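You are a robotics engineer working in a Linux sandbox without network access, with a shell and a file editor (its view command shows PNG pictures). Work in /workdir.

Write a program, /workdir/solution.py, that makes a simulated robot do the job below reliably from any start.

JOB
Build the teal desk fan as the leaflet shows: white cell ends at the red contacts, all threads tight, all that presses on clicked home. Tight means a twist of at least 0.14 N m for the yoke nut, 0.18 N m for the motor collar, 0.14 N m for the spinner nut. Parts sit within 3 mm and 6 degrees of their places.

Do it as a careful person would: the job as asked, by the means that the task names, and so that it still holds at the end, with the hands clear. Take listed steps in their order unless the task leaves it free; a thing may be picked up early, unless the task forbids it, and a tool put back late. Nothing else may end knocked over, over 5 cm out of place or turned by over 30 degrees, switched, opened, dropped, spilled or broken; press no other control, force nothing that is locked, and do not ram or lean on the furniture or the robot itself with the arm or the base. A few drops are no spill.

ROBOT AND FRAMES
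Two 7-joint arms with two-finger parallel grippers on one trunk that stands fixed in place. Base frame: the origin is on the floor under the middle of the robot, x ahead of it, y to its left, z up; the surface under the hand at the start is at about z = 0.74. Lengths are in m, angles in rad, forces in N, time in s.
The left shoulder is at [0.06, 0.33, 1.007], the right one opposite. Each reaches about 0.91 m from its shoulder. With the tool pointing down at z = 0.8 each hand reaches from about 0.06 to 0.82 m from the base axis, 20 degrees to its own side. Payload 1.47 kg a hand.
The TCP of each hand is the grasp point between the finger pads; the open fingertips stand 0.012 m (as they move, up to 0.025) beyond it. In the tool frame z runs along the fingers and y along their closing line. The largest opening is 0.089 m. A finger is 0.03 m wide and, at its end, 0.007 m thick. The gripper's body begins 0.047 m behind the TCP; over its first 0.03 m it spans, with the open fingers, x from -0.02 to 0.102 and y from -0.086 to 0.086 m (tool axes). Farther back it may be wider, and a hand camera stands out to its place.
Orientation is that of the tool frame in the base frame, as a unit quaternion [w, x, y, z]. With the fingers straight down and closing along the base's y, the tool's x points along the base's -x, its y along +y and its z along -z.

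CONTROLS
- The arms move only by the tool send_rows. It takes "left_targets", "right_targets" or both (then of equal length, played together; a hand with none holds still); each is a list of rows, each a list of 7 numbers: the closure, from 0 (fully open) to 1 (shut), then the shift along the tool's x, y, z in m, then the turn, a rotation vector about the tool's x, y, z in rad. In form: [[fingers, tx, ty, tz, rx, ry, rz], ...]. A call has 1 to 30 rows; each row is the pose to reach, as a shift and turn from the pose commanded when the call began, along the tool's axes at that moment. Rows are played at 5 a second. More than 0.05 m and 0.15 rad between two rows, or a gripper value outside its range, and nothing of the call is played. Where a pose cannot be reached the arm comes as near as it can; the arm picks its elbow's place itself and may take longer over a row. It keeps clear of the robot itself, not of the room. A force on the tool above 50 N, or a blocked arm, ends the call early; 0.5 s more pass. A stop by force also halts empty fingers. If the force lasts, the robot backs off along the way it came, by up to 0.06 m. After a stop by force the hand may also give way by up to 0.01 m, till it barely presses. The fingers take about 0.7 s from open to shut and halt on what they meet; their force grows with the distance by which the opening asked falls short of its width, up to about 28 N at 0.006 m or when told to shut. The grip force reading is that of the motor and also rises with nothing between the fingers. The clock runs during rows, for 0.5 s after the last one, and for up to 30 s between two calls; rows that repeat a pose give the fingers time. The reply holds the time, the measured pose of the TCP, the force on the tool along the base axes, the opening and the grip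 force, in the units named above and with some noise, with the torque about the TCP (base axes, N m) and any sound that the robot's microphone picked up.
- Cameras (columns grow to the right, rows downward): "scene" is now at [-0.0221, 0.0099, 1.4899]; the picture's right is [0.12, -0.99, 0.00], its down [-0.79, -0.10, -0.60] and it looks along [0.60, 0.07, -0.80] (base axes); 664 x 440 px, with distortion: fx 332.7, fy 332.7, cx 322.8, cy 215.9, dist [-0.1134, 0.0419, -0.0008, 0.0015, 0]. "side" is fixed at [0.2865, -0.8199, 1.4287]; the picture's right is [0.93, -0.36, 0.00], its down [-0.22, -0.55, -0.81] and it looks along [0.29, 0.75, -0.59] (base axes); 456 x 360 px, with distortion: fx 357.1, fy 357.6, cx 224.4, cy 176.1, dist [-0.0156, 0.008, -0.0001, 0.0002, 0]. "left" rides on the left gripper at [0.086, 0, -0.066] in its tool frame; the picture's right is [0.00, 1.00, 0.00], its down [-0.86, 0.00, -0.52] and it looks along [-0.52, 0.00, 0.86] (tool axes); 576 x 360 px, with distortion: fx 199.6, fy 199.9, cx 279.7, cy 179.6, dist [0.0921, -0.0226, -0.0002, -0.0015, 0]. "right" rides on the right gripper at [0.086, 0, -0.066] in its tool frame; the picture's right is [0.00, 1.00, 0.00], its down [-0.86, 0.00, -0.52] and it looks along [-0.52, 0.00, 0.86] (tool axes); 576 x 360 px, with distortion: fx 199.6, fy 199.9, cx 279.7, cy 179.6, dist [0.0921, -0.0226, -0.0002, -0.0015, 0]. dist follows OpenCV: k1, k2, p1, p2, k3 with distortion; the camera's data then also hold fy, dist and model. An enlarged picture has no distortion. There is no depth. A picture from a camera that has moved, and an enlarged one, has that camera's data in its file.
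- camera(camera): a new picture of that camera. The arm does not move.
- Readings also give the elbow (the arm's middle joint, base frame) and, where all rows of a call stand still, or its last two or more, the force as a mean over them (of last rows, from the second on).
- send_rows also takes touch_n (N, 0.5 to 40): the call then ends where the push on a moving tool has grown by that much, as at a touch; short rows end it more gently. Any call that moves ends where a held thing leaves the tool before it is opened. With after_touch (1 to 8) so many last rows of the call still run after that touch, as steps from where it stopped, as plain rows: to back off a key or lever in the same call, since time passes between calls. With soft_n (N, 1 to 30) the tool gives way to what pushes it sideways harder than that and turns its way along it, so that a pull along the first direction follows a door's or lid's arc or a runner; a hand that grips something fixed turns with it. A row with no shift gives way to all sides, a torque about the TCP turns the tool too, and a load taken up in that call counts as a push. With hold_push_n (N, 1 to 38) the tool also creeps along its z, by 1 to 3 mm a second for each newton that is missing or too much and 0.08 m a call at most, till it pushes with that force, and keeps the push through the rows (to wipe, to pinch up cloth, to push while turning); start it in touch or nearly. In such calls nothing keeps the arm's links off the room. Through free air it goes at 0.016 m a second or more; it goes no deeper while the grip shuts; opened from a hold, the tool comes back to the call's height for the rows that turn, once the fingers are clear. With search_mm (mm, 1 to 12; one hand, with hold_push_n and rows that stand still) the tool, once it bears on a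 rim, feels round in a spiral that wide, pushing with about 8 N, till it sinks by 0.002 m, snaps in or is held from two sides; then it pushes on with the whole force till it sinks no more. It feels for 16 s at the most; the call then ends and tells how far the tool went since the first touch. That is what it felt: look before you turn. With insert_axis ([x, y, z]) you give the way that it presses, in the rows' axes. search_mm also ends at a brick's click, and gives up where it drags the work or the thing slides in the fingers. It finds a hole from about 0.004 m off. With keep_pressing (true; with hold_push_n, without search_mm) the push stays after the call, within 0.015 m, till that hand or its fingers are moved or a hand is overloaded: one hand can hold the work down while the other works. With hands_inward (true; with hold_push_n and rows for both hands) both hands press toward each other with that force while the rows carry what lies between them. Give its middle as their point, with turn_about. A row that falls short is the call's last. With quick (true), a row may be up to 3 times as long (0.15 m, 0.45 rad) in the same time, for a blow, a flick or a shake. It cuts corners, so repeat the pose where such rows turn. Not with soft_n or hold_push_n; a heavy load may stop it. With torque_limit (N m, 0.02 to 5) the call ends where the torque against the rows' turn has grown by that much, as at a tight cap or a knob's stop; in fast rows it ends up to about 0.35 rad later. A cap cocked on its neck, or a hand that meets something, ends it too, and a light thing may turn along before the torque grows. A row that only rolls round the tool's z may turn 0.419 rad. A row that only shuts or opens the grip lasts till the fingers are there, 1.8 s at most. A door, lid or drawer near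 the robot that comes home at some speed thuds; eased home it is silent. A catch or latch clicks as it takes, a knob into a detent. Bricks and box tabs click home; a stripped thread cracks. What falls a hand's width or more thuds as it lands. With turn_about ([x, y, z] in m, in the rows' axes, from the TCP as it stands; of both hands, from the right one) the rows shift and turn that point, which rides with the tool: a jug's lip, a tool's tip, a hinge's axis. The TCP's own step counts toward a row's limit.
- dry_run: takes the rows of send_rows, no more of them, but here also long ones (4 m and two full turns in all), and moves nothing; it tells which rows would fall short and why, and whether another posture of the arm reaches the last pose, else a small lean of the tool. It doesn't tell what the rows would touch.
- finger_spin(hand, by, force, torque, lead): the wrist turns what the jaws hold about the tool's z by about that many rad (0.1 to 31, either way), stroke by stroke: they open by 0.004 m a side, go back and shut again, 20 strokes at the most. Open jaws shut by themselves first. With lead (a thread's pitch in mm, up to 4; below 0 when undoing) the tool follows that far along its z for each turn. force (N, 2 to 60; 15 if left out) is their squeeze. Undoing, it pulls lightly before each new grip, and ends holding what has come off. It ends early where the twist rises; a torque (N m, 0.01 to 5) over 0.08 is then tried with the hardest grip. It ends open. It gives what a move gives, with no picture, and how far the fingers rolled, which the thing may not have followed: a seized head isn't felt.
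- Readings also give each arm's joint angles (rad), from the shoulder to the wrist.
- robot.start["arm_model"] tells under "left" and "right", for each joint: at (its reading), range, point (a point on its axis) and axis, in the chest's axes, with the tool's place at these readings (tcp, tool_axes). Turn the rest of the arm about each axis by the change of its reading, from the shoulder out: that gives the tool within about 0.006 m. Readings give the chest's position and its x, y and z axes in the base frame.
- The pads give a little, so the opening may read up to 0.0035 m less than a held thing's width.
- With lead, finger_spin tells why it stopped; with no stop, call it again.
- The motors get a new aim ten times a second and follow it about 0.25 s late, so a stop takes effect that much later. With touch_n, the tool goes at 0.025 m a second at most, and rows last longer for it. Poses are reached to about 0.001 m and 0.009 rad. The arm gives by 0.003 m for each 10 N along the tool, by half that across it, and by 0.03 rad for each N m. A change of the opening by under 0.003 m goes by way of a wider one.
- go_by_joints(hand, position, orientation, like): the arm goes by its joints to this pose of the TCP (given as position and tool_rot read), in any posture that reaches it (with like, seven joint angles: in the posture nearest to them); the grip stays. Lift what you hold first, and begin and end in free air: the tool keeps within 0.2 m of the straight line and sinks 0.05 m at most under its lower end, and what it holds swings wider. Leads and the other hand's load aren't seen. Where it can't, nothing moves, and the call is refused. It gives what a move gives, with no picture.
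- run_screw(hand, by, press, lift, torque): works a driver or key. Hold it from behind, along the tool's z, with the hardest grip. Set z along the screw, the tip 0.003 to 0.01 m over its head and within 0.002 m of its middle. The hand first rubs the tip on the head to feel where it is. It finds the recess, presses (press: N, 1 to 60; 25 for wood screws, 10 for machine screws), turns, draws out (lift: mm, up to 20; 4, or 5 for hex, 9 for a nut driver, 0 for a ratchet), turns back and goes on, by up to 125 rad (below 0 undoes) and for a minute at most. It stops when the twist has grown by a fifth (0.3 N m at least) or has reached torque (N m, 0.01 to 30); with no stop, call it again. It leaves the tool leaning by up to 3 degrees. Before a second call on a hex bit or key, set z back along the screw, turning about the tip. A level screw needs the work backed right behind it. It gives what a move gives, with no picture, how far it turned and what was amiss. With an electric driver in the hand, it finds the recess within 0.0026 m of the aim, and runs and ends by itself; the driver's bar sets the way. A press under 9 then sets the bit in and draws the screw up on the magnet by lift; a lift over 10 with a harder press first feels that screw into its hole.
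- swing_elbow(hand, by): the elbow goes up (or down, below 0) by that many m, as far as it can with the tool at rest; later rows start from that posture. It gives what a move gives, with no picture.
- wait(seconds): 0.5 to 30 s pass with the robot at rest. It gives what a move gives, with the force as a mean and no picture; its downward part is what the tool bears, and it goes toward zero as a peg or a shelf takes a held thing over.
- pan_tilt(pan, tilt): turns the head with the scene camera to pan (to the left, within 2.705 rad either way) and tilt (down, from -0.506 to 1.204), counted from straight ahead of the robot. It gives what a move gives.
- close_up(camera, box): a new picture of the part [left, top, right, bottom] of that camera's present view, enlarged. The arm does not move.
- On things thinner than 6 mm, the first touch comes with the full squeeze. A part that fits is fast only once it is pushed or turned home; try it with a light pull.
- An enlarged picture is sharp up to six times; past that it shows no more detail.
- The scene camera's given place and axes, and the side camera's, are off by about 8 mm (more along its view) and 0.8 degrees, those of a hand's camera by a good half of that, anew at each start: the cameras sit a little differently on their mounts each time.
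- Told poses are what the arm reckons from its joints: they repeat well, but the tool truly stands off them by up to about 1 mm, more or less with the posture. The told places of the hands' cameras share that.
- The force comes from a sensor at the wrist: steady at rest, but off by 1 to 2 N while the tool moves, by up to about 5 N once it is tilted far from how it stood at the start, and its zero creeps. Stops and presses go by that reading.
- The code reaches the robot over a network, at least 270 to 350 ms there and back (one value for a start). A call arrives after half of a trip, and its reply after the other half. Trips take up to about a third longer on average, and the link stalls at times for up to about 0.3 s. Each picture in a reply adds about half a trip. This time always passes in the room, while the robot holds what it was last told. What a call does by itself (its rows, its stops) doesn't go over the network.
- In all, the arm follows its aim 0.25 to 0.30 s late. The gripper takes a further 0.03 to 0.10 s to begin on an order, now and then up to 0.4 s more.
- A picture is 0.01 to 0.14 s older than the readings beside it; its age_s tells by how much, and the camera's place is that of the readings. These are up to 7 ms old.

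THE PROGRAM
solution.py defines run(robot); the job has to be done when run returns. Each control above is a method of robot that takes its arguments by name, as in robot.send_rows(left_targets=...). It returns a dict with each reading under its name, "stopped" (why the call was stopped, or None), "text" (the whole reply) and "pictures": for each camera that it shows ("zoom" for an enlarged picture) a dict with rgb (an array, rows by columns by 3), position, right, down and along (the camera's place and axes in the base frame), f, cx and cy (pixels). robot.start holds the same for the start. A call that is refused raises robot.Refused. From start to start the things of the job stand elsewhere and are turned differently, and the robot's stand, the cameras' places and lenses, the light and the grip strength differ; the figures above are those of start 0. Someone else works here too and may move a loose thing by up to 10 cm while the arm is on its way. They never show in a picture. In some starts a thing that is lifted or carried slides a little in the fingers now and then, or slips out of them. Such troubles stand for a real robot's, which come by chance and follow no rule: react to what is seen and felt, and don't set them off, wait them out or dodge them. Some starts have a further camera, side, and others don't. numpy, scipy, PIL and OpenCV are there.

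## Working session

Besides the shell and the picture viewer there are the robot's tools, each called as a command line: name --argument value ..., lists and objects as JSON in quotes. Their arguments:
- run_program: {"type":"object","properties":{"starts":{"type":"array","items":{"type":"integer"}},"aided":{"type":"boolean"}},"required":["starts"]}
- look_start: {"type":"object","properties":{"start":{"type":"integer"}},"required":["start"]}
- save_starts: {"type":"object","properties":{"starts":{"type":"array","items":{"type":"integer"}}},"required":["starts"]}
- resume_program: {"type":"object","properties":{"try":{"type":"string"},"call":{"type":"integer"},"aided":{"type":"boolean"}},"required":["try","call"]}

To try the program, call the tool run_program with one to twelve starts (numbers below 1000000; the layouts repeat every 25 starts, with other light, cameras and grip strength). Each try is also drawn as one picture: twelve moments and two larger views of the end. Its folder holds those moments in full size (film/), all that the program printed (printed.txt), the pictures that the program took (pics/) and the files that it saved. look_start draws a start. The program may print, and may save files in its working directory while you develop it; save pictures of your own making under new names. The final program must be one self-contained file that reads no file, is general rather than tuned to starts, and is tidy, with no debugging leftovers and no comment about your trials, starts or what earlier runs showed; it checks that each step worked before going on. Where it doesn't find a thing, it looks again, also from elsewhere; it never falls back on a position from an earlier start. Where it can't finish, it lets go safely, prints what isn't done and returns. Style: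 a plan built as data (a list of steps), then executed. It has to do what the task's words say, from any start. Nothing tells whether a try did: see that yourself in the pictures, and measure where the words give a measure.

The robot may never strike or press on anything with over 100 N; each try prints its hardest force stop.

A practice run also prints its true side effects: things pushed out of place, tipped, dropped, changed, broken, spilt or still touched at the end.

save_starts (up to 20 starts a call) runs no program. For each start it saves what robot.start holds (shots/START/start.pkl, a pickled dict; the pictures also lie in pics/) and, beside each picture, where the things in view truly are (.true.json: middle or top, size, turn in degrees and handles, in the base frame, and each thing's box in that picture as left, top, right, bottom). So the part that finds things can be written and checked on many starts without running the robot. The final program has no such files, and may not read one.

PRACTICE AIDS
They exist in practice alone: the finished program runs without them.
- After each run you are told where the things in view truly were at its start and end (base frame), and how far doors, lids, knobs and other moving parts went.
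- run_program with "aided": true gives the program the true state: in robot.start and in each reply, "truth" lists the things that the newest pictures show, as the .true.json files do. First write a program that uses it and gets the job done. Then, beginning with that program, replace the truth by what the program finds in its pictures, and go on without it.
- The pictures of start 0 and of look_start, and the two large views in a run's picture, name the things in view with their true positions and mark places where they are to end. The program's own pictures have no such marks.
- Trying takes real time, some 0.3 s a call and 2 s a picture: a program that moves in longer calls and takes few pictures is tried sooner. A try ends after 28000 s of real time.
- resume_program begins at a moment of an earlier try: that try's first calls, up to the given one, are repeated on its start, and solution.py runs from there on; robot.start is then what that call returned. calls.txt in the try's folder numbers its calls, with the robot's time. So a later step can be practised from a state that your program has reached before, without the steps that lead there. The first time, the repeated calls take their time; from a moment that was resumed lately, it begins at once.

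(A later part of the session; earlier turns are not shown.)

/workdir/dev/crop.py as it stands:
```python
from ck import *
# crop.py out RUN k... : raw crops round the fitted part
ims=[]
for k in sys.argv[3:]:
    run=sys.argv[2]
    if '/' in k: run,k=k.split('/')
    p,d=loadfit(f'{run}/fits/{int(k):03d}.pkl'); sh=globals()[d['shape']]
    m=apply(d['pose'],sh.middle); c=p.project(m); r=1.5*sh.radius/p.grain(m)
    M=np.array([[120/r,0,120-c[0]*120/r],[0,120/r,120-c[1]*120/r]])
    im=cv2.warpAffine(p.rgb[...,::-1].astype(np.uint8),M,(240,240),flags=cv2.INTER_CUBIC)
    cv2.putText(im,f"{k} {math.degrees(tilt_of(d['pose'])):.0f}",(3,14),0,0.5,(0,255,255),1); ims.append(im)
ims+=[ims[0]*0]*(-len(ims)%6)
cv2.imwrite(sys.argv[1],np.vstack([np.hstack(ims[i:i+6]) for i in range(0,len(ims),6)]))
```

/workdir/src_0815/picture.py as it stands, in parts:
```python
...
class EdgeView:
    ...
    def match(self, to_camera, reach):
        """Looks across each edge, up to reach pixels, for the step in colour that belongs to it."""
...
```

```bash
cd /workdir/runs/033_start111; awk 'NR>=561 && NR<=615' log.txt | cut -c1-150; echo ...; tail -32 log.txt | cut -c1-130; echo; for r in 100 101 102 103 104 105 107 108 109 110; do echo "-- $r"; awk '/STEP 21/{f=1} f' ../033_start$r/log.txt | grep "press\|height\|pull\|held cap\|after cap" | cut -c1-120 | tail -5; done
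```

```text
[767 1389s] === STEP 21 cap 
[769 1393s] CHANGES 0.83 [(29, 430, 11, 11, 76.0), (144, 428, 14, 13, 114.0), (452, 398, 26, 17, 339.5), (0, 375, 69, 40, 617.5), (139, 332, 58, 21, 5
[771 1396s] spot cap 0.98 #200
[773 1399s] last look cap 0.92 1.00 [ 0.01 -0.09  0.    0.    0.    0.  ] #201
[775 1403s] shut cap 37.60 38.00 [0.2 0.6 2.2] None 
[778 1408s] SWUNG [ 0.71  0.03  0.    1.96 -0.    1.15  0.72] [ 0.41  0.04  0.3   1.96 -0.02  1.15  0.73] 
[779 1408s] held cap firm 0.71 0.72 0.72 [ 0.36  0.09 -0.42 -0.12 -4.15  0.  ] #202
[780 1408s] locate grille 0.89 0.69 [-0.08 -0.29  0.    0.    0.    0.  ] 0.00 #203
[782 1414s] lower [-0.27  0.1   2.52] [0.7 0.7 2.2] [] None 
[783 1415s] press 1.44 [-0.47  0.2   1.32] [0.7 0.5 2.1] [] 
[784 1416s] press 0.69 [-0.47  0.2   0.62] [0.7 0.4 2.2] [] 
[785 1417s] press -0.07 [-0.47  0.2   0.62] [0.5 0.4 2. ] [] 
[786 1418s] press -0.81 [-0.37  0.3   0.52] [0.3 0.2 3.9] [] 
[787 1420s] press -1.74 [-0.17  0.3   0.42] [ 0.2 -0.3  6. ] [] 
[788 1421s] press -2.88 [0.43 0.1  0.22] [-0.6 -0.7  7.4] [] 
[789 1422s] press -4.16 [0.93 0.3  0.22] [-0.8 -1.2  9. ] [] 
[790 1423s] press -5.60 [0.93 0.4  0.12] [-1.  -0.8 11.9] [] 
[790 1423s] height 0.12 
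[791 1424s] pull 0.30 2.20 [] 
[792 1426s] NOT HOME 0.52 [] 
[794 1428s] SWUNG [ 0.71  0.03  0.    1.97 -0.01  1.14  0.73] [ 0.41  0.03  0.3   1.97 -0.02  1.14  0.73] 
[795 1428s] held cap firm 0.72 0.72 0.73 [ 0.03 -0.02 -0.01 -0.13 -2.35  0.  ] #204
[796 1428s] locate grille 0.87 0.71 [-0.32 -0.67  0.    0.    0.    0.  ] 0.00 #205
[798 1433s] lower [-0.26  0.17  1.55] [0.6 0.5 2.1] [] None 
[799 1434s] press 1.45 [-0.16  0.17  1.95] [0.1 0.3 1.6] [] 
[800 1435s] press 0.75 [-0.16  0.17  0.85] [0.4 0.7 1.8] [] 
[801 1436s] press 0.03 [0.04 0.27 0.45] [0.4 0.4 3.1] [] 
[802 1437s] press -0.82 [0.14 0.27 0.45] [0.6 0.1 4.4] [] 
[803 1438s] press -1.80 [0.64 0.37 0.45] [ 0.3 -0.4  6.4] [] 
[804 1440s] press -2.98 [0.44 0.47 0.35] [ 0.6 -1.1  7.7] [] 
[805 1441s] press -4.29 [0.94 0.37 0.35] [-0.2 -0.2  9.1] [] 
[806 1442s] press -5.74 [1.04 0.57 0.25] [-0.5 -1.4 12.1] [] 
[806 1442s] height 0.25 
[807 1443s] pull 0.50 2.80 [] 
[808 1444s] NOT HOME 0.25 [] 
[810 1447s] SWUNG [ 0.71  0.03  0.    1.97 -0.01  1.14  0.73] [ 0.41  0.03  0.3   1.97 -0.02  1.14  0.73] 
[811 1447s] held cap firm 0.73 0.73 0.76 [-0.02 -0.    0.01 -0.14 -1.71  0.  ] #206
[812 1447s] locate grille 0.87 0.70 [-0.6  -0.43  0.    0.    0.    0.  ] 0.00 #207
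[814 1452s] lower [-0.25 -0.27  2.61] [-0.5  0.7  2.3] [] None 
[815 1453s] press 1.45 [-0.25 -0.17  1.31] [-0.4  0.8  2.2] [] 
[816 1454s] press 0.71 [-0.25 -0.27  1.41] [-0.1  0.5  2.1] [] 
[817 1455s] press -0.02 [-0.45 -0.07  0.31] [0.2 0.7 2.1] [] 
[818 1456s] press -0.75 [-0.35  0.03  0.21] [-0.1  0.1  3.8] [] 
[819 1458s] press -1.65 [-0.25  0.03  0.11] [-0.4 -0.3  6.1] [] 
[820 1459s] press -2.78 [0.05 0.13 0.01] [-0.6 -0.4  7.6] [] 
[821 1460s] press -4.06 [0.95 0.13 0.21] [-1.1 -1.1  9.4] [] 
[822 1461s] press -5.52 [0.85 0.33 0.21] [-1.2 -1.3 11. ] [] 
[823 1462s] press -7.14 [1.15 0.43 0.11] [-1.3 -0.6 13.2] [] 
[823 1462s] height 0.11 
[824 1464s] pull -0.90 2.80 [] 
[825 1465s] NOT HOME 0.51 [] 
[827 1467s] SWUNG [ 0.71  0.02  0.    1.98 -0.01  1.14  0.73] [ 0.41  0.02  0.3   1.98 -0.01  1.14  0.73] 
[828 1467s] held cap firm 0.73 0.73 0.72 [-0.03  0.02  0.04 -0.14 -1.22  0.  ] #208
[829 1467s] locate grille 0.86 0.70 [0.64 0.09 0.   0.   0.   0.  ] 0.00 #209
[831 1472s] lower [ 0.51 -0.02  2.81] [0.1 0.6 2.9] [] None 
...
[907 1566s] spot cap 0.99 #218
[909 1569s] last look cap 0.92 1.00 [-0.51 -0.17  0.    0.    0.    0.  ] #219
[909 1569s] spot cap 0.99 #220
[911 1573s] shut cap 37.20 38.00 [-0.5  0.   1.7] None 
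[914 1577s] SWUNG [0.71 0.02 0.   1.97 0.   1.15 0.72] [ 0.46  0.02  0.25  1.97 -0.01  1.15  0.72] 
[915 1577s] held cap firm 0.69 0.69 0.71 [-0.68  0.1  -0.13  0.01 -2.07 -0.  ] #221
[916 1577s] locate grille 0.87 0.71 [1.09 0.11 0.   0.   0.   0.  ] 0.00 #222
[918 1582s] lower [0.15 0.29 2.23] [-0.8  0.3  2. ] [] None 
[919 1584s] press 1.49 [0.05 0.09 1.33] [-0.3  0.3  1.5] [] 
[920 1585s] press 0.79 [ 0.05 -0.01  1.43] [-0.7  0.5  2.1] [] 
[921 1586s] press 0.07 [ 0.15 -0.01  0.73] [-0.7  0.6  2.5] [] 
[922 1587s] press -0.69 [ 0.15 -0.01  0.43] [-0.6  0.2  3.8] [] 
[923 1588s] press -1.58 [ 0.45  0.29 -0.27] [-0.8 -0.1  4.5] [] 
[924 1589s] press -2.54 [ 0.75  0.29 -0.27] [-0.9 -0.4  6.2] [] 
[925 1590s] press -3.67 [ 0.55  0.39 -0.27] [-0.5 -0.7  7.4] [] 
[926 1591s] press -4.92 [ 0.95  0.49 -0.47] [-1.3 -0.3 10.2] [] 
[927 1592s] press -6.45 [ 1.05  0.59 -0.57] [-1.3 -0.6 12.2] [] 
[927 1592s] height -0.57 
[928 1594s] pull -0.20 2.10 [] 
[929 1595s] NOT HOME 0.13 [] 
[931 1598s] SWUNG [ 0.71  0.03  0.    1.97 -0.    1.14  0.72] [ 0.45  0.03  0.26  1.97 -0.01  1.14  0.73] 
[932 1598s] held cap firm 0.68 0.72 0.71 [-0.03 -0.    0.05  0.01 -1.41  0.  ] #223
[933 1598s] locate grille 0.90 0.69 [-0.23  0.06  0.    0.    0.    0.  ] 0.00 #224
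[935 1603s] lower [-0.02  0.11  1.48] [0.  0.5 1.7] [] None 
[936 1604s] press 1.50 [-0.02  0.21  1.98] [-0.2  0.3  1.7] [] 
[937 1605s] press 0.80 [0.18 0.21 1.08] [-0.3  0.3  1.8] [] 
[938 1606s] press 0.10 [0.38 0.31 0.58] [-0.1  0.1  3. ] [] 
[939 1607s] press -0.72 [ 0.48  0.11 -0.32] [0.5 0.3 3.3] ['snap'] 
[939 1607s] height -0.32 
[943 1611s] locate cap 0.78 1.00 [-0.93 -0.01  0.    0.    0.    0.  ] 0.00 #225
[943 1611s] after cap [-0.93 -0.01 26.2   0.    0.    0.  ] ['snap', 'pop'] 
[944 1614s] CHECKPOINT 99 call 944 real 2388 

-- 100
[728 1260s] press 0.09 [ 0.41 -0.27  0.34] [ 0.8 -0.2  1.4] [] 
[729 1262s] press -0.69 [ 0.41 -0.27 -0.16] [ 0.7 -0.2  2.1] [] 
[730 1262s] press -1.54 [ 0.01 -0.37 -0.76] [-0.1  0.4  1.8] ['snap'] 
[730 1262s] height -0.76 
[734 1266s] after cap [ 0.78 -0.36 26.2   0.    0.   -0.  ] ['snap'] 
-- 101
[664 1209s] press 0.10 [ 0.81 -0.28  0.52] [ 0.2 -1.   0.6] [] 
[665 1210s] press -0.60 [ 0.91 -0.18  0.22] [ 0.3 -1.   1.8] [] 
[666 1212s] press -1.41 [ 0.71 -0.68 -0.58] [ 0.  -1.5  1.7] ['snap'] 
[666 1212s] height -0.58 
[670 1216s] after cap [ 0.21  0.01 26.2   0.    0.    0.  ] ['snap'] 
-- 102
[750 1328s] press 0.80 [ 0.38 -0.16  0.49] [-0.4 -0.3  0.6] [] 
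[751 1329s] press 0.10 [ 0.38 -0.06  0.09] [-0.4 -0.2  1.5] [] 
[752 1330s] press -0.66 [ 0.28  0.04 -0.61] [-0.6 -0.7  2.6] ['snap'] 
[752 1330s] height -0.61 
[756 1334s] after cap [ 0.84  0.16 26.2   0.    0.    0.  ] ['snap'] 
-- 103
[787 1367s] press 0.80 [ 0.73 -0.24  0.81] [-0.7 -1.1 -0.5] [] 
[788 1368s] press 0.10 [ 0.93 -0.04  0.01] [-0.4 -0.9  0.4] [] 
[789 1369s] press -0.66 [ 0.43  0.06 -0.69] [-0.6 -1.4  1.2] ['snap'] 
[789 1369s] height -0.69 
[793 1373s] after cap [ 0.77 -0.03 26.2   0.    0.   -0.  ] ['snap'] 
-- 104
[738 1276s] press -0.01 [-0.17 -0.41  0.51] [ 0.1 -0.3  0.7] [] 
[739 1277s] press -0.73 [-0.07 -0.31  0.01] [ 0.3 -0.3  1.4] [] 
[740 1278s] press -1.52 [-0.27 -0.31 -0.59] [-0.1 -0.6  2.1] ['snap'] 
[740 1278s] height -0.59 
[744 1283s] after cap [ 0.53 -0.32 26.2   0.    0.    0.  ] ['snap'] 
-- 105
[708 1280s] press -0.60 [0.34 0.39 0.27] [0.4 0.8 1.4] [] 
[709 1282s] press -1.36 [ 0.24  0.19 -0.33] [0.2 0.5 1.6] [] 
[710 1283s] press -2.14 [ 0.14  0.19 -0.63] [0.1 0.8 2.3] ['snap'] 
[710 1283s] height -0.63 
[714 1287s] after cap [ 0.    0.27 26.2   0.    0.   -0.  ] ['snap'] 
-- 107
[697 1260s] press 0.09 [ 0.34 -0.31  0.77] [0.  0.7 0.3] [] 
[698 1262s] press -0.67 [ 0.44 -0.21  0.47] [-0.1  0.4  1.6] [] 
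[699 1263s] press -1.56 [ 0.34 -0.11 -0.53] [-0.3  0.1  2. ] ['snap'] 
[699 1263s] height -0.53 
[703 1267s] after cap [ 0.48 -0.3  26.2   0.    0.    0.  ] ['snap'] 
-- 108
[901 1553s] press 0.71 [-0.    0.16  1.07] [-1.2  0.   1.2] [] 
[902 1554s] press -0.07 [-0.    0.16  0.67] [-1.1  0.1  2.1] [] 
[903 1555s] press -0.94 [-0.5   0.06 -0.03] [-1.6 -0.6  2.8] ['snap'] 
[903 1555s] height -0.03 
[907 1559s] after cap [ 1.15  0.18 26.2   0.    0.    0.  ] ['snap', 'pop'] 
-- 109
[667 1225s] press 0.80 [0.3  0.33 0.74] [ 0.3 -0.5  0.4] [] 
[668 1226s] press 0.10 [0.4  0.33 0.04] [ 0.2 -0.4  1.2] [] 
[669 1228s] press -0.67 [ 0.3   0.13 -0.46] [ 0.2 -0.8  1.9] ['snap'] 
[669 1228s] height -0.46 
[673 1233s] after cap [ 0.49 -0.05 26.2   0.    0.    0.  ] ['snap'] 
-- 110
[865 1500s] press -0.36 [ 0.08 -0.23  0.  ] [-0.1  0.8  1.5] [] 
[866 1501s] press -1.22 [ 0.28 -0.13 -0.2 ] [-0.5 -0.3  3.8] [] 
[867 1502s] press -2.31 [ 0.28  0.07 -0.2 ] [-1.  -0.5  5.5] ['snap'] 
[867 1502s] height -0.20 
[871 1506s] after cap [ 0.5   0.73 26.2   0.    0.    0.  ] ['snap', 'pop', 'snap'] 
```

```bash
cd /workdir; cat src/parts.py
```

```text
# --------------------------------------------------------------------------
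# The things on the bench (mm; the origin is the middle of the underside)
# --------------------------------------------------------------------------

BOTH = (-1, 1)
CELL_ROWS = (-4, 30)
ALONG_X = pose((0, 0, 9.2 * MM), (0, math.pi / 2, 0))
FAINT = dict(top=0.3, side=0.0, foot=0.0)
BLANK = dict(top=0.0, side=0.0, foot=0.0)

BASE = Shape(
    360,
    Solid(oblong(137.5, 127.5), 0, 4.5, "teal", top=0.3, side=0.7, foot=0.6),
    Solid(oblong(132.5, 122.5, corner=5), 4.5, 12.6, "teal", [oblong(128.4, 118.4, corner=3)], top=0.5, side=0, foot=0),
    *(Solid(oblong(52, 8, 0, y), 4, 7.6, "dark") for y in CELL_ROWS),
    *(Solid(oblong(4.2, 16, 34.95 * k, y), 4, 20.75, "red" if k > 0 else "dark") for y in CELL_ROWS for k in BOTH),
    *(Solid(oblong(5.8, 2.8, 22 * i, y + 11.1 * k), 4, 17.2, "dark") for y in CELL_ROWS for i in BOTH for k in BOTH),
    *(Solid(oblong(17.5, 69.7, 52 * k, 14), 4, 10.5, "teal", [oblong(15.5, 67.5, 52 * k, 14)], **FAINT) for k in BOTH),
    *(Solid(oblong(3.6, 28, 40.5 * k, -42), 4, 11.8, "teal", **FAINT) for k in BOTH))

WEIGHT = Shape(180, Solid(oblong(12.1, 64), 0, 19.9, "light", mirror=True, side=0.4, foot=0.3, fillet=0.8))

CELL = Shape(
    360,
    Solid(disc(18.5), -32.3, 24.5, "purple", top=0.5, foot=1.0, frame=ALONG_X),
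    Solid(disc(18.5), 24.5, 31.6, "light", foot=0.5, fillet=0.2, frame=ALONG_X),
    Solid(disc(8), 31.6, 33, frame=ALONG_X, **BLANK))

BOARD = Shape(
    180,
    Solid(oblong(75.8, 24), 0, 2.4, "lime", side=0, foot=0.1),
    Solid(oblong(13.7, 21.2), 2.4, 11.5, "dark", foot=0.5),
    *(Solid(oblong(11.9, 12, 22 * k), 2.4, 9.6, "light", mirror=True, side=0.2, foot=0.1) for k in BOTH),
    *(Solid(disc(5.9, 22 * k), 9.6, 36, "light", mirror=True, side=0.4) for k in BOTH))

SHELL = Shape(
    360,
    Solid(oblong(136.6, 126.2, corner=5.7), 0, 27.25, "teal", side=0.5, fillet=2.0),
    *(Solid(disc(8.75, 22 * k, -42), 27.25, 27.3, "dark", top=3.0, side=0, foot=0) for k in BOTH),
    Solid(oblong(18, 18, 0, 14), 27.3, 31.5, "teal", top=0.7, side=0.5, foot=0.5),
    Solid(disc(8, 0, 14), 32.7, 48.3, "grey", top=0.3, side=1.5),
    Solid(disc(6, 0, 14), 48.3, 49.7, top=0.7, side=0, foot=0))

KNOB = Shape(0, Solid(disc(20.4), 0, 13.7, "light", side=0.4, fillet=0.8))

YOKE = Shape(
    180,
    Solid(oblong(144, 26), 0, 5.6, "light", [oblong(18.8, 18.8)], side=0.3),
    *(Solid(oblong(8, 26, 76 * k), 0, 94.3, "light", top=0.2) for k in BOTH),
    *(Solid(oblong(8, 7.67, 76 * k, 9.165 * i), 94.3, 109, "light", top=0.3, foot=0) for k in BOTH for i in BOTH),
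    *(Solid(oblong(8, 5.7, 76 * k, 10.15 * i), 109, 111, "light", side=0, foot=0) for k in BOTH for i in BOTH))

NUT = Shape(0, Solid(disc(30.2), 4, 16.2, "dark", [disc(8.65)], side=0.4),
            Solid(disc(18), 0, 4, None, [disc(10.6)], **FAINT))

DRUM = Shape(
    180,
    Solid(disc(130.4), 0, 51.8, "teal", [disc(125.1)], side=0.5),
    Solid(disc(38), 0, 19.9, "teal", [disc(32.1)], side=0.3, foot=0),
    *(Solid(oblong(3, 16, 12.8 * k), 3, 19.9, "teal", top=0.7, side=0, foot=0) for k in BOTH),
    *(Solid(oblong(6.5, 18.2, 68.25 * k), 25, 39, "teal", top=1.5, side=0.5) for k in BOTH),
    *(Solid(oblong(8.6, 9.9, 75.8 * k), 29.2, 38.7, "teal", top=3.0, side=1.5, foot=1.0) for k in BOTH))

SPOKES = Shape(30, *(Solid(oblong(42, 2.5, 41), 0, 2.5, side=0, foot=0, frame=flat_mm(degrees=15 + 30 * k)) for k in range(12)))

CLIP = Shape(180, Solid(oblong(12.8, 31), 0, 5.8, "dark", top=0.6, side=0.6, foot=1.0),
             Solid(oblong(11.45, 30.3), 5.8, 14, "dark", side=0.6, foot=0))

MOTOR = Shape(
    180,
    Solid(disc(28.1, flats=22), 0, 21.7, "light", mirror=True, side=0.3, foot=0.2, fillet=0.2),
    Solid(disc(11.9), 21.7, 27, "orange", side=0.7, foot=0.7),
    Solid(disc(5.9), 27, 53.7, "grey", top=0.4, side=0.6, mirror=True))

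COLLAR = Shape(0, Solid(disc(46.3), 12, 15, "light", [disc(14.8)], side=0, foot=0),
               Solid(disc(46.3), 0, 12, "light", [disc(39.1)], top=0, side=0.3))

BLADE = np.array([(10.6, -7.8, 0.2), (23.4, -14.1, 0.2), (37.7, -18.5, 0.2), (54.1, -17.6, 0.2),
                  (54.3, 17.6, 11.3), (41.2, 7.8, 11.3), (27.7, 3.5, 11.0), (13.0, 1.7, 11.1)])
IMPELLER = Shape(
    72,
    Solid(disc(26), 0, 19, "grey", [disc(6.6)], side=0.3, foot=0),
    *(Sheet(apply(flat_mm(degrees=72 * k), BLADE), "grey", 0.4) for k in range(5)))

SPINNER = Shape(0, Solid(disc(22.4), 0, 10, "orange", top=0.4, side=0.4),
                Solid(disc(19.9), 10, 12.7, "orange", top=0.7, side=0, foot=0))

GRILLE = Shape(
    0,
    Solid(disc(136.7), 0, 21.9, "light", [disc(125.2)], side=0.5),
    Solid(disc(86.5), 19, 21.9, "light", [disc(82.1)], **FAINT),
    Solid(disc(42.2), 19, 31.5, "light", [disc(30.6)], side=0.2, foot=0))

CAP = Shape(0, Solid(disc(38.3), 6, 13.2, "light", mirror=True, side=0.3, foot=0.2, fillet=0.8),
            Solid(disc(30), 0, 6, top=0, side=0.01, foot=0.01, fillet=0.6))

RACK_FLOOR = 6.2 * MM
RACK = Shape(
    180,
    Solid(oblong(71.5, 63.3), 0, 6.2, "dark", side=0.5, foot=0.5),
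    *(Solid(oblong(6, 3, 26 * k, y), 6.2, 15, "dark", **FAINT) for k in BOTH for y in (-28, -6, 6, 28)))

LEAFLET = Shape(360, Solid(oblong(305, 510, 152.5), -3, 0, "light", side=0, foot=0,
                           frame=pose(rotvec=(0, -math.radians(55), 0))))

BENCH = Shape(180, Solid(oblong(845, 1222), -1, 0, "mat", side=0, foot=0))


def likenesses(shape, T):
    """The poses in which a shape looks as it does at T."""
    step = shape.period or math.radians(15)
    return [T @ flat(yaw=k * step) for k in range(round(2 * math.pi / step))]


def lowest(shape, T):
    return apply(T, shape.corners)[:, 2].min()


def grounded(shape, T):
    """How a shape that is turned like T rests over the origin of a level surface."""
    return shifted(T, -np.r_[apply(T, shape.middle)[:2], lowest(shape, T)])


TOPPLED = {
    WEIGHT: [(0, 90)],
    BOARD: [(108, 0)],
    KNOB: [(90, 0), (180, 0)],
    YOKE: [(90, 0)],
    NUT: [(90, 0), (180, 0)],
    CLIP: [(0, 90), (90, 0), (180, 0)],
    MOTOR: [(0, 90), (90, 0), (0, 104), (108, 0)],
    COLLAR: [(90, 0), (180, 0)],
    SPINNER: [(90, 0), (180, 0)],
    CAP: [(90, 0), (180, 0)],
}


# Two rings on a part's underside, and their height (mm). Only on that side is the inner one much the darker.
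UNDERSIDES = {KNOB: (disc(4), disc(13), 0), SPINNER: (disc(4), disc(13), 0), NUT: (disc(14), disc(25), 4),
              COLLAR: (disc(35), disc(42.5), 0), CLIP: (disc(1) * (7, 24), disc(1) * (11, 30), 0)}


def rests(shape):
    """The ways in which a shape may come to rest, the upright one first."""
    return [np.eye(4)] + [grounded(shape, pose(rotvec=np.radians([*tip, 0]))) for tip in TOPPLED.get(shape, ())]
```

```bash
cd /workdir/runs; grep -h "after .*pop" 0[23]*_start*/log.txt | wc -l; grep "after .*pop" 0[23]*_start*/log.txt | cut -c1-150; grep -n "heard" 033_start111/replies.txt | tail -4 | cut -c1-300; grep -n "heard" 033_start108/replies.txt | tail -4 | cut -c1-300;  grep -n "heard" 033_start110/replies.txt | tail -4 | cut -c1-300
```

```text
4
029_start87/log.txt:[719 1258s] after cap [ 0.1   0.22 26.2   0.    0.    0.  ] ['snap', 'pop'] 
033_start108/log.txt:[907 1559s] after cap [ 1.15  0.18 26.2   0.    0.    0.  ] ['snap', 'pop'] 
033_start110/log.txt:[871 1506s] after cap [ 0.5   0.73 26.2   0.    0.    0.  ] ['snap', 'pop', 'snap'] 
033_start111/log.txt:[943 1611s] after cap [-0.93 -0.01 26.2   0.    0.    0.  ] ['snap', 'pop'] 
10219:heard: thud
13137:heard: snap
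16499:heard: snap
16522:heard: pop
15408:heard: snap
15431:heard: pop
15902:heard: snap
15925:heard: pop
14924:heard: snap
15333:heard: snap
15356:heard: pop
15379:heard: snap
```

```bash
cd /workdir/runs; sed -n 16478,16560p 033_start111/replies.txt | grep -v "left_\|elbow\|chest\|joint\|head pan" | cut -c1-220; echo ......; sed -n 15312,15385p 033_start110/replies.txt | grep -v "left_\|elbow\|chest\|joint\|head pan" | cut -c1-220; tail -6 033_start111/calls.txt | cut -c1-300; ls 033_start111 033_start111/film
```

```text
clock: 1607.1
right_position: [0.4257, -0.0175, 0.9441]
right_tool_rot: [-0.001, 1.0, -0.008, 0.002]
right_wrist_force: [0.5, 0.3, 3.3]
right_wrist_torque: [-0.06, -0.06, -0.02]
right_finger_gap: 0.0372
right_grip_force: 27.9
heard: snap
[940] send_rows {} [(1, [1.0, 0.0, -0.0, -0.0004, -0.0, -0.0, 0.0])]
clock: 1608.2
right_position: [0.4256, -0.0175, 0.9441]
right_tool_rot: [-0.001, 1.0, -0.008, 0.002]
right_wrist_force: [0.3, 0.3, 3.1]
right_wrist_torque: [-0.03, -0.02, 0.0]
right_finger_gap: 0.0372
right_grip_force: 27.8
heard: pop
[941] send_rows {} [(2, [0.4826, 0.0, 0.0, -0.0317, -0.0, -0.0, 0.0])]
clock: 1609.7
right_position: [0.4246, -0.0179, 0.9751]
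right_tool_rot: [-0.001, 1.0, -0.008, 0.002]
right_wrist_force: [-0.7, -0.3, 2.1]
right_wrist_torque: [0.02, -0.09, -0.01]
right_finger_gap: 0.046
right_grip_force: 0.1
[942] send_rows {} [(1, [0.0, 0.0, 0.0, 0.0, 0.0, 0.0, 0.0])]
clock: 1611.1
right_position: [0.4249, -0.0177, 0.9756]
right_tool_rot: [-0.001, 1.0, -0.008, 0.002]
right_wrist_force: [-0.4, -0.1, 1.7]
right_mean force: [-0.48, 0.08, 1.86]
right_wrist_torque: [0.0, -0.06, -0.01]
......
clock: 1502.2
right_position: [0.3964, 0.0819, 0.9435]
right_tool_rot: [0.001, 1.0, -0.024, 0.001]
right_wrist_force: [-1.0, -0.5, 5.5]
right_wrist_torque: [-0.19, 0.03, -0.01]
right_finger_gap: 0.0371
right_grip_force: 27.6
heard: snap
[868] send_rows {} [(1, [1.0, 0.0, 0.0, -0.0021, -0.0, -0.0, -0.0])]
clock: 1503.2
right_position: [0.3965, 0.082, 0.9436]
right_tool_rot: [0.001, 1.0, -0.024, 0.0]
right_wrist_force: [-0.3, 0.4, 2.7]
right_wrist_torque: [-0.13, 0.01, 0.01]
right_finger_gap: 0.0371
right_grip_force: 28.0
heard: pop
[869] send_rows {} [(2, [0.4826, 0.0, 0.0, -0.0324, -0.0, -0.0, -0.0])]
clock: 1505.0
right_position: [0.3956, 0.0819, 0.9754]
right_tool_rot: [0.001, 1.0, -0.024, 0.0]
right_wrist_force: [-0.6, 0.3, -0.3]
right_wrist_torque: [-0.03, -0.12, 0.01]
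right_finger_gap: 0.0461
right_grip_force: 0.0
heard: snap
[870] send_rows {} [(1, [0.0, 0.0, 0.0, 0.0, 0.0, 0.0, 0.0])]
clock: 1506.5
939 1607.1 s send_rows
940 1608.2 s send_rows
941 1609.7 s send_rows
942 1611.1 s send_rows
943 1611.5 s close_up
944 1614.1 s go_by_joints
033_start111:
calls.txt
ck_0.pkl
ck_1.pkl
ck_10.pkl
ck_11.pkl
ck_12.pkl
ck_13.pkl
ck_14.pkl
ck_15.pkl
ck_16.pkl
ck_17.pkl
ck_18.pkl
ck_19.pkl
ck_2.pkl
ck_20.pkl
ck_21.pkl
ck_3.pkl
ck_4.pkl
ck_5.pkl
ck_6.pkl
ck_7.pkl
ck_8.pkl
ck_9.pkl
ck_99.pkl
film
film.png
fits
log.txt
pics
printed.txt
replies.txt
solution.py

033_start111/film:
00_0s.png
01_67s.png
02_121s.png
03_174s.png
04_273s.png
05_379s.png
06_578s.png
07_796s.png
08_987s.png
09_1155s.png
10_1424s.png
11_1614s.png
```

```bash
cd /workdir/runs; cat > ../dev/sounds.py <<'EOF'
import sys, re, glob, os
from collections import Counter
pats = sys.argv[1:]
tot = Counter()
for pat in pats:
  for d in sorted(glob.glob('/workdir/runs/%s_start*' % pat)):
    if not os.path.exists(d + '/replies.txt'): continue
    steps = [(int(m.group(1)), m.group(2).strip()) for m in re.finditer(r'\[(\d+) \d+s\] === STEP (.*)', open(d + '/log.txt').read())]
    call, name, seq = 0, '', []
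    for line in open(d + '/replies.txt'):
        m = re.match(r'\[(\d+)\] (\w+)', line)
        if m: call, name = int(m.group(1)), m.group(2)
        if line.startswith('heard'):
            st = [s for c, s in steps if c < call][-1:] or ['?']
            for w in re.findall(r'[a-z]+', line[6:]):
                seq.append((call, st[0], w)); tot[(st[0], w)] += 1
    odd = {s for c, s, w in seq if w in ('pop', 'crack')}
    if odd: print(os.path.basename(d), [(c, s, w) for c, s, w in seq if s in odd])
for k in sorted(tot, key=lambda k: (k[1], int(k[0].split()[0]) if k[0][0].isdigit() else -1)): print(k, tot[k], end='; ')
EOF
python ../dev/sounds.py '02[0-9]' '03[0-9]'; cd ../dev; python crop.py ../v/a.png 033_start111 225 033_start108/$(grep "locate cap" ../runs/033_start108/log.txt | sed 's/.*#//') 033_start109/$(grep "locate cap" ../runs/033_start109/log.txt | sed 's/.*#//') 033_start107/$(grep "locate cap" ../runs/033_start107/log.txt | sed 's/.*#//')
```

```text
021_start37 [(693, '16 motor collar', 'pop'), (695, '16 motor collar', 'snap'), (700, '16 motor collar', 'pop'), (702, '16 motor collar', 'snap'), (707, '16 motor collar', 'pop'), (709, '16 motor collar', 'pop'), (709, '16 motor collar', 'pop'), (709, '16 motor collar', 'snap'), (714, '16 motor collar', 'pop'), (716, '16 motor collar', 'snap'), (721, '16 motor collar', 'pop'), (723, '16 motor collar', 'snap'), (728, '16 motor collar', 'pop'), (730, '16 motor collar', 'snap'), (735, '16 motor collar', 'pop'), (737, '16 motor collar', 'snap'), (742, '16 motor collar', 'pop'), (744, '16 motor collar', 'snap')]
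029_start87 [(715, '21 cap', 'snap'), (716, '21 cap', 'pop')]
033_start108 [(877, '21 cap', 'snap'), (878, '21 cap', 'pop'), (903, '21 cap', 'snap'), (904, '21 cap', 'pop')]
033_start110 [(867, '21 cap', 'snap'), (868, '21 cap', 'pop'), (869, '21 cap', 'snap')]
033_start111 [(939, '21 cap', 'snap'), (940, '21 cap', 'pop')]
('16 motor collar', 'pop') 10; ('21 cap', 'pop') 5; ('4 cell', 'snap') 31; ('5 cell', 'snap') 31; ('6 dial board', 'snap') 29; ('7 shell', 'snap') 29; ('8 knob', 'snap') 29; ('9 knob', 'snap') 27; ('13 clip', 'snap') 24; ('14 clip', 'snap') 24; ('16 motor collar', 'snap') 8; ('20 grille', 'snap') 20; ('21 cap', 'snap') 22; ('8 knob', 'thud') 1; ('14 clip', 'thud') 1; ('17 impeller', 'thud') 1; 
```

View /workdir/runs/033_start111/film.png

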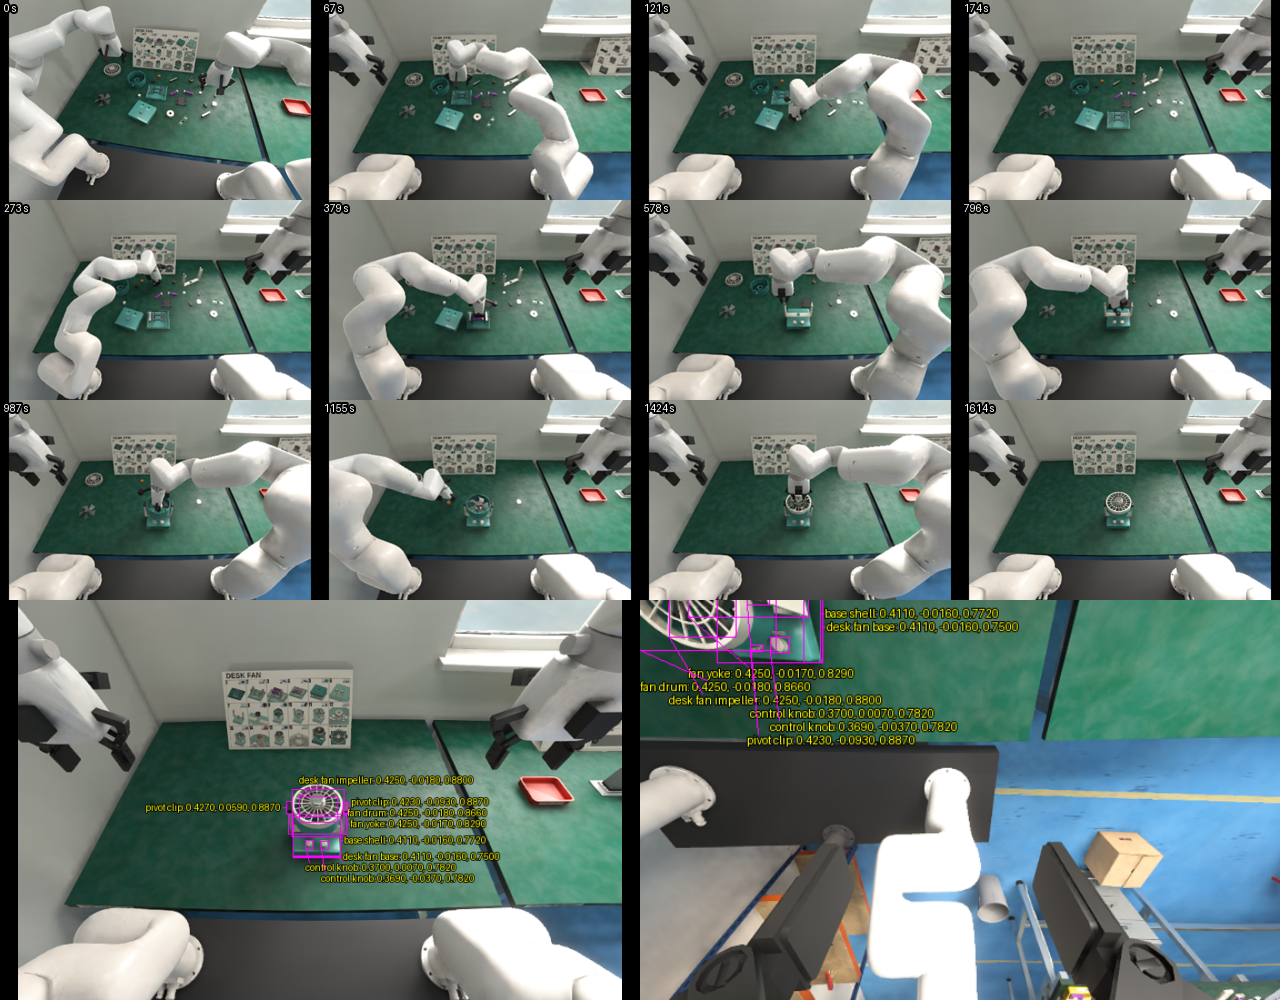

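View /workdir/v/a.png

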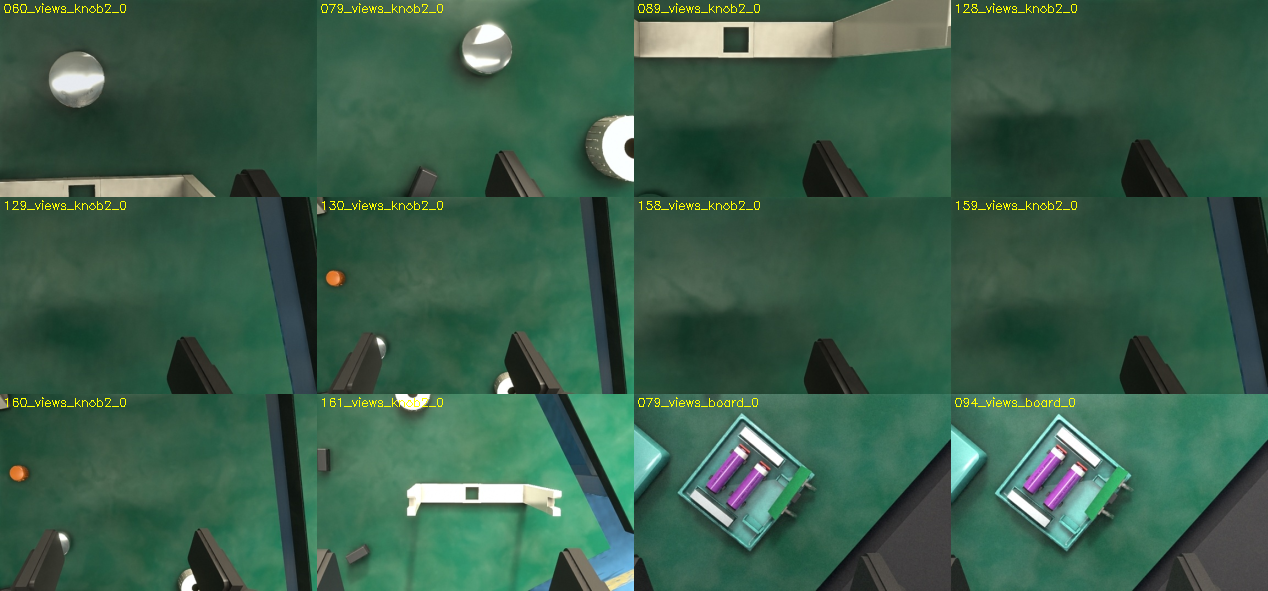

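```bash
cd /workdir/runs; awk '/STEP 21/{f=1} f' 033_start108/log.txt | grep -v "SWUNG \[\|CHANGES" | cut -c1-125; cat > ../dev/around.py <<'EOF'
import sys, re
def parse(run):
    out, cur = {}, None
    for line in open('/workdir/runs/%s/replies.txt' % run):
        m = re.match(r'\[(\d+)\] (.*)', line)
        if m: cur = out.setdefault(int(m.group(1)), {'call': m.group(2)})
        elif ':' in line and cur is not None:
            k, v = line.split(':', 1); cur[k] = v.strip()
    return out
if __name__ == '__main__':
    run, side, a, b = sys.argv[1], sys.argv[2], int(sys.argv[3]), int(sys.argv[4])
    r = parse(run)
    for k in range(a, b + 1):
        c = r.get(k, {})
        print(k, c.get('call', '')[:10], *(c.get(side + '_' + n, '') for n in ('position', 'tool_rot', 'wrist_force', 'wrist_torque', 'finger_gap')), c.get('heard', ''))
EOF
python ../dev/around.py 033_start108 left 871 879; python ../dev/around.py 033_start108 right 871 879 | head -3; echo; python ../dev/around.py 033_start111 right 934 941; echo; python ../dev/around.py 033_start110 right 861 869
```

```text
[836 1462s] === STEP 21 cap 
[840 1469s] spot cap 1.00 #214
[842 1472s] last look cap 0.89 1.00 [-0.12 -0.1   0.    0.    0.    0.  ] #215
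[844 1476s] shut cap 37.60 38.00 [-0.9  0.1  1. ] None 
[848 1484s] held cap firm 0.76 0.76 0.76 [-0.02  0.24 -0.09 -0.   -1.07 -0.  ] #216
[850 1487s] set down [ 0.72 -0.36 -0.22] [-0.7 -0.1  1.3] 
[854 1494s] spot cap 0.99 #217
[856 1497s] last look cap 0.75 1.00 [ 0.07 -0.21  0.    0.    0.    0.  ] #218
[858 1501s] shut cap 37.60 38.00 [-0.9 -0.1  1. ] None 
[862 1506s] held cap firm 0.65 0.65 0.68 [ 0.31  0.35 -0.22 -0.04 -3.05  0.  ] #219
[863 1506s] locate grille 0.87 0.70 [ 0.62  0.08  0.    0.    0.   -0.  ] 0.00 #220
[865 1511s] lower [ 0.4  -0.66  2.22] [-1.  -0.1  1. ] [] None 
[866 1512s] press 1.50 [ 0.6  -0.66  1.22] [-0.6 -0.1  1.1] [] 
[867 1514s] press 0.80 [ 0.3  -0.36  0.62] [-0.9 -0.1  1.4] [] 
[868 1514s] press 0.07 [ 0.2  -0.26  0.82] [-0.9  0.   1.1] [] 
[869 1516s] press -0.63 [ 0.4  -0.06  0.32] [-0.9 -0.3  2.8] [] 
[870 1517s] press -1.50 [ 0.5  -0.16 -0.18] [-1.  -0.3  3.4] [] 
[871 1518s] press -2.43 [ 0.6  -0.16 -0.28] [-1.3 -0.6  4.8] [] 
[872 1519s] press -3.50 [ 0.7  -0.06 -0.28] [-1.6 -1.   6.3] [] 
[873 1520s] press -4.72 [ 1.    0.04 -0.28] [-1.9 -1.6  7.8] [] 
[874 1521s] press -6.09 [ 1.1   0.24 -0.68] [-2.  -2.3 10.7] [] 
[875 1522s] press -7.75 [ 1.    0.44 -0.68] [-2.  -2.6 11.7] [] 
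[875 1522s] height -0.68 
[876 1524s] pull -0.30 2.40 [] 
[877 1525s] NOT HOME -0.38 ['snap'] 
[880 1527s] held cap firm 0.66 0.66 0.69 [ 0.17  0.1  -0.11  0.02 -1.73 -0.  ] #221
[881 1527s] locate grille 0.87 0.70 [ 0.22  0.03  0.    0.    0.   -0.  ] 0.00 #222
[883 1532s] lower [0.27 0.08 2.93] [-0.7 -0.4  3.6] [] None 
[884 1533s] press 1.19 [ 0.17 -0.02  1.43] [-0.7 -0.1  0.7] [] 
[885 1534s] press 0.47 [ 0.17 -0.02  0.63] [-0.7 -0.3  1.5] [] 
[886 1536s] press -0.33 [ 0.27 -0.02  0.43] [-0.4 -0.6  2.7] [] 
[887 1537s] press -1.25 [ 0.47 -0.12 -0.27] [-0.5 -0.5  3.4] [] 
[888 1538s] press -2.24 [ 0.77 -0.12 -0.27] [-0.3 -0.8  4.7] [] 
[889 1539s] press -3.36 [ 1.07 -0.02 -0.27] [-1.  -1.1  6.1] [] 
[890 1540s] press -4.62 [ 0.87  0.18 -0.27] [-0.8 -1.2  7.6] [] 
[891 1541s] press -6.03 [ 1.27  0.38 -0.37] [-1.3 -2.6 10.6] [] 
[891 1541s] height -0.37 
[892 1542s] pull 0.10 3.20 [] 
[893 1543s] NOT HOME 0.53 [] 
[896 1546s] held cap firm 0.64 0.64 0.66 [ 0.08  0.04 -0.05  0.11 -1.23  0.  ] #223
[897 1546s] locate grille 0.83 0.69 [-0.33  0.22  0.    0.    0.    0.  ] 0.00 #224
[899 1551s] lower [ 0.1  -0.04  2.07] [-1.   0.1  0.6] [] None 
[900 1552s] press 1.48 [0.2  0.06 2.07] [-1.1 -0.1  1.1] [] 
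[901 1553s] press 0.71 [-0.    0.16  1.07] [-1.2  0.   1.2] [] 
[902 1554s] press -0.07 [-0.    0.16  0.67] [-1.1  0.1  2.1] [] 
[903 1555s] press -0.94 [-0.5   0.06 -0.03] [-1.6 -0.6  2.8] ['snap'] 
[903 1555s] height -0.03 
[907 1559s] locate cap 0.72 1.00 [1.15 0.18 0.   0.   0.   0.  ] 0.00 #225
[907 1559s] after cap [ 1.15  0.18 26.2   0.    0.    0.  ] ['snap', 'pop'] 
[908 1562s] CHECKPOINT 99 call 908 real 2281 
871 send_rows  [0.2697, 0.3303, 1.2204] [0.002, 1.0, -0.002, 0.001] [-0.2, 0.0, 0.5] [0.05, -0.03, 0.03] 0.0887 
872 send_rows  [0.2697, 0.3303, 1.2204] [0.002, 1.0, -0.002, 0.001] [-0.1, 0.0, 0.4] [0.05, -0.02, 0.03] 0.0887 
873 send_rows  [0.2697, 0.3303, 1.2204] [0.002, 1.0, -0.002, 0.001] [-0.1, 0.0, 0.3] [0.05, -0.02, 0.03] 0.0887 
874 send_rows  [0.2696, 0.3302, 1.2204] [0.002, 1.0, -0.002, 0.001] [0.0, 0.0, 0.5] [0.06, -0.01, 0.03] 0.0887 
875 send_rows  [0.2696, 0.3302, 1.2204] [0.002, 1.0, -0.002, 0.001] [0.0, 0.1, 0.5] [0.05, -0.01, 0.03] 0.0887 
876 send_rows  [0.2698, 0.3303, 1.2204] [0.002, 1.0, -0.002, 0.001] [-0.2, 0.0, 0.4] [0.06, -0.03, 0.03] 0.0887 
877 send_rows  [0.2698, 0.3303, 1.2204] [0.002, 1.0, -0.002, 0.001] [-0.2, 0.1, 0.4] [0.05, -0.03, 0.03] 0.0887 snap
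878 send_rows  [0.2699, 0.3304, 1.2203] [0.002, 1.0, -0.002, 0.001] [-0.3, 0.0, 0.2] [0.05, -0.06, 0.03] 0.0887 pop
879 go_by_join [0.2698, 0.3304, 1.2203] [0.002, 1.0, -0.002, 0.001] [-0.1, 0.0, 0.3] [0.06, -0.02, 0.04] 0.0887 
871 send_rows  [0.435, 0.0966, 0.9436] [-0.001, 1.0, -0.009, 0.0] [-1.3, -0.6, 4.8] [-0.03, -0.13, 0.01] 0.0376 
872 send_rows  [0.4351, 0.0967, 0.9436] [-0.001, 1.0, -0.009, 0.0] [-1.6, -1.0, 6.3] [-0.07, -0.1, 0.0] 0.0376 
873 send_rows  [0.4354, 0.0968, 0.9436] [-0.001, 1.0, -0.009, 0.0] [-1.9, -1.6, 7.8] [-0.07, -0.09, 0.01] 0.0376 

934 send_rows  [0.425, -0.0178, 0.955] [-0.001, 1.0, -0.007, 0.001] [-0.2, 0.4, 1.8] [-0.06, -0.03, 0.0] 0.0372 
935 send_rows  [0.4252, -0.0175, 0.9459] [0.0, 1.0, -0.008, 0.001] [0.0, 0.5, 1.7] [-0.06, -0.05, -0.01] 0.0372 
936 send_rows  [0.4252, -0.0174, 0.9464] [-0.001, 1.0, -0.008, 0.002] [-0.2, 0.3, 1.7] [-0.04, -0.07, -0.01] 0.0372 
937 send_rows  [0.4254, -0.0174, 0.9455] [-0.001, 1.0, -0.008, 0.001] [-0.3, 0.3, 1.8] [-0.03, -0.1, 0.0] 0.0372 
938 send_rows  [0.4256, -0.0173, 0.945] [-0.001, 1.0, -0.008, 0.002] [-0.1, 0.1, 3.0] [0.01, -0.09, -0.01] 0.0372 
939 send_rows  [0.4257, -0.0175, 0.9441] [-0.001, 1.0, -0.008, 0.002] [0.5, 0.3, 3.3] [-0.06, -0.06, -0.02] 0.0372 snap
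940 send_rows  [0.4256, -0.0175, 0.9441] [-0.001, 1.0, -0.008, 0.002] [0.3, 0.3, 3.1] [-0.03, -0.02, 0.0] 0.0372 pop
941 send_rows  [0.4246, -0.0179, 0.9751] [-0.001, 1.0, -0.008, 0.002] [-0.7, -0.3, 2.1] [0.02, -0.09, -0.01] 0.046 

861 send_rows  [0.3962, 0.0821, 0.9547] [0.001, 1.0, -0.024, 0.0] [-0.3, 1.0, -0.1] [-0.14, -0.06, 0.0] 0.0371 
862 send_rows  [0.3964, 0.0818, 0.9468] [0.001, 1.0, -0.024, 0.0] [-0.3, 0.0, 2.2] [-0.11, -0.02, 0.01] 0.0371 
863 send_rows  [0.396, 0.0816, 0.9441] [0.002, 1.0, -0.024, 0.0] [0.0, 0.8, 1.1] [-0.15, -0.02, -0.02] 0.0371 
864 send_rows  [0.3962, 0.0817, 0.9443] [0.001, 1.0, -0.024, 0.0] [0.0, 0.5, 1.0] [-0.17, 0.03, 0.0] 0.0371 
865 send_rows  [0.3962, 0.0816, 0.9437] [0.001, 1.0, -0.024, 0.0] [-0.1, 0.8, 1.5] [-0.13, -0.02, 0.0] 0.0371 
866 send_rows  [0.3964, 0.0817, 0.9435] [0.001, 1.0, -0.024, 0.001] [-0.5, -0.3, 3.8] [-0.11, 0.01, 0.01] 0.0371 
867 send_rows  [0.3964, 0.0819, 0.9435] [0.001, 1.0, -0.024, 0.001] [-1.0, -0.5, 5.5] [-0.19, 0.03, -0.01] 0.0371 snap
868 send_rows  [0.3965, 0.082, 0.9436] [0.001, 1.0, -0.024, 0.0] [-0.3, 0.4, 2.7] [-0.13, 0.01, 0.01] 0.0371 pop
869 send_rows  [0.3956, 0.0819, 0.9754] [0.001, 1.0, -0.024, 0.0] [-0.6, 0.3, -0.3] [-0.03, -0.12, 0.01] 0.0461 snap
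```

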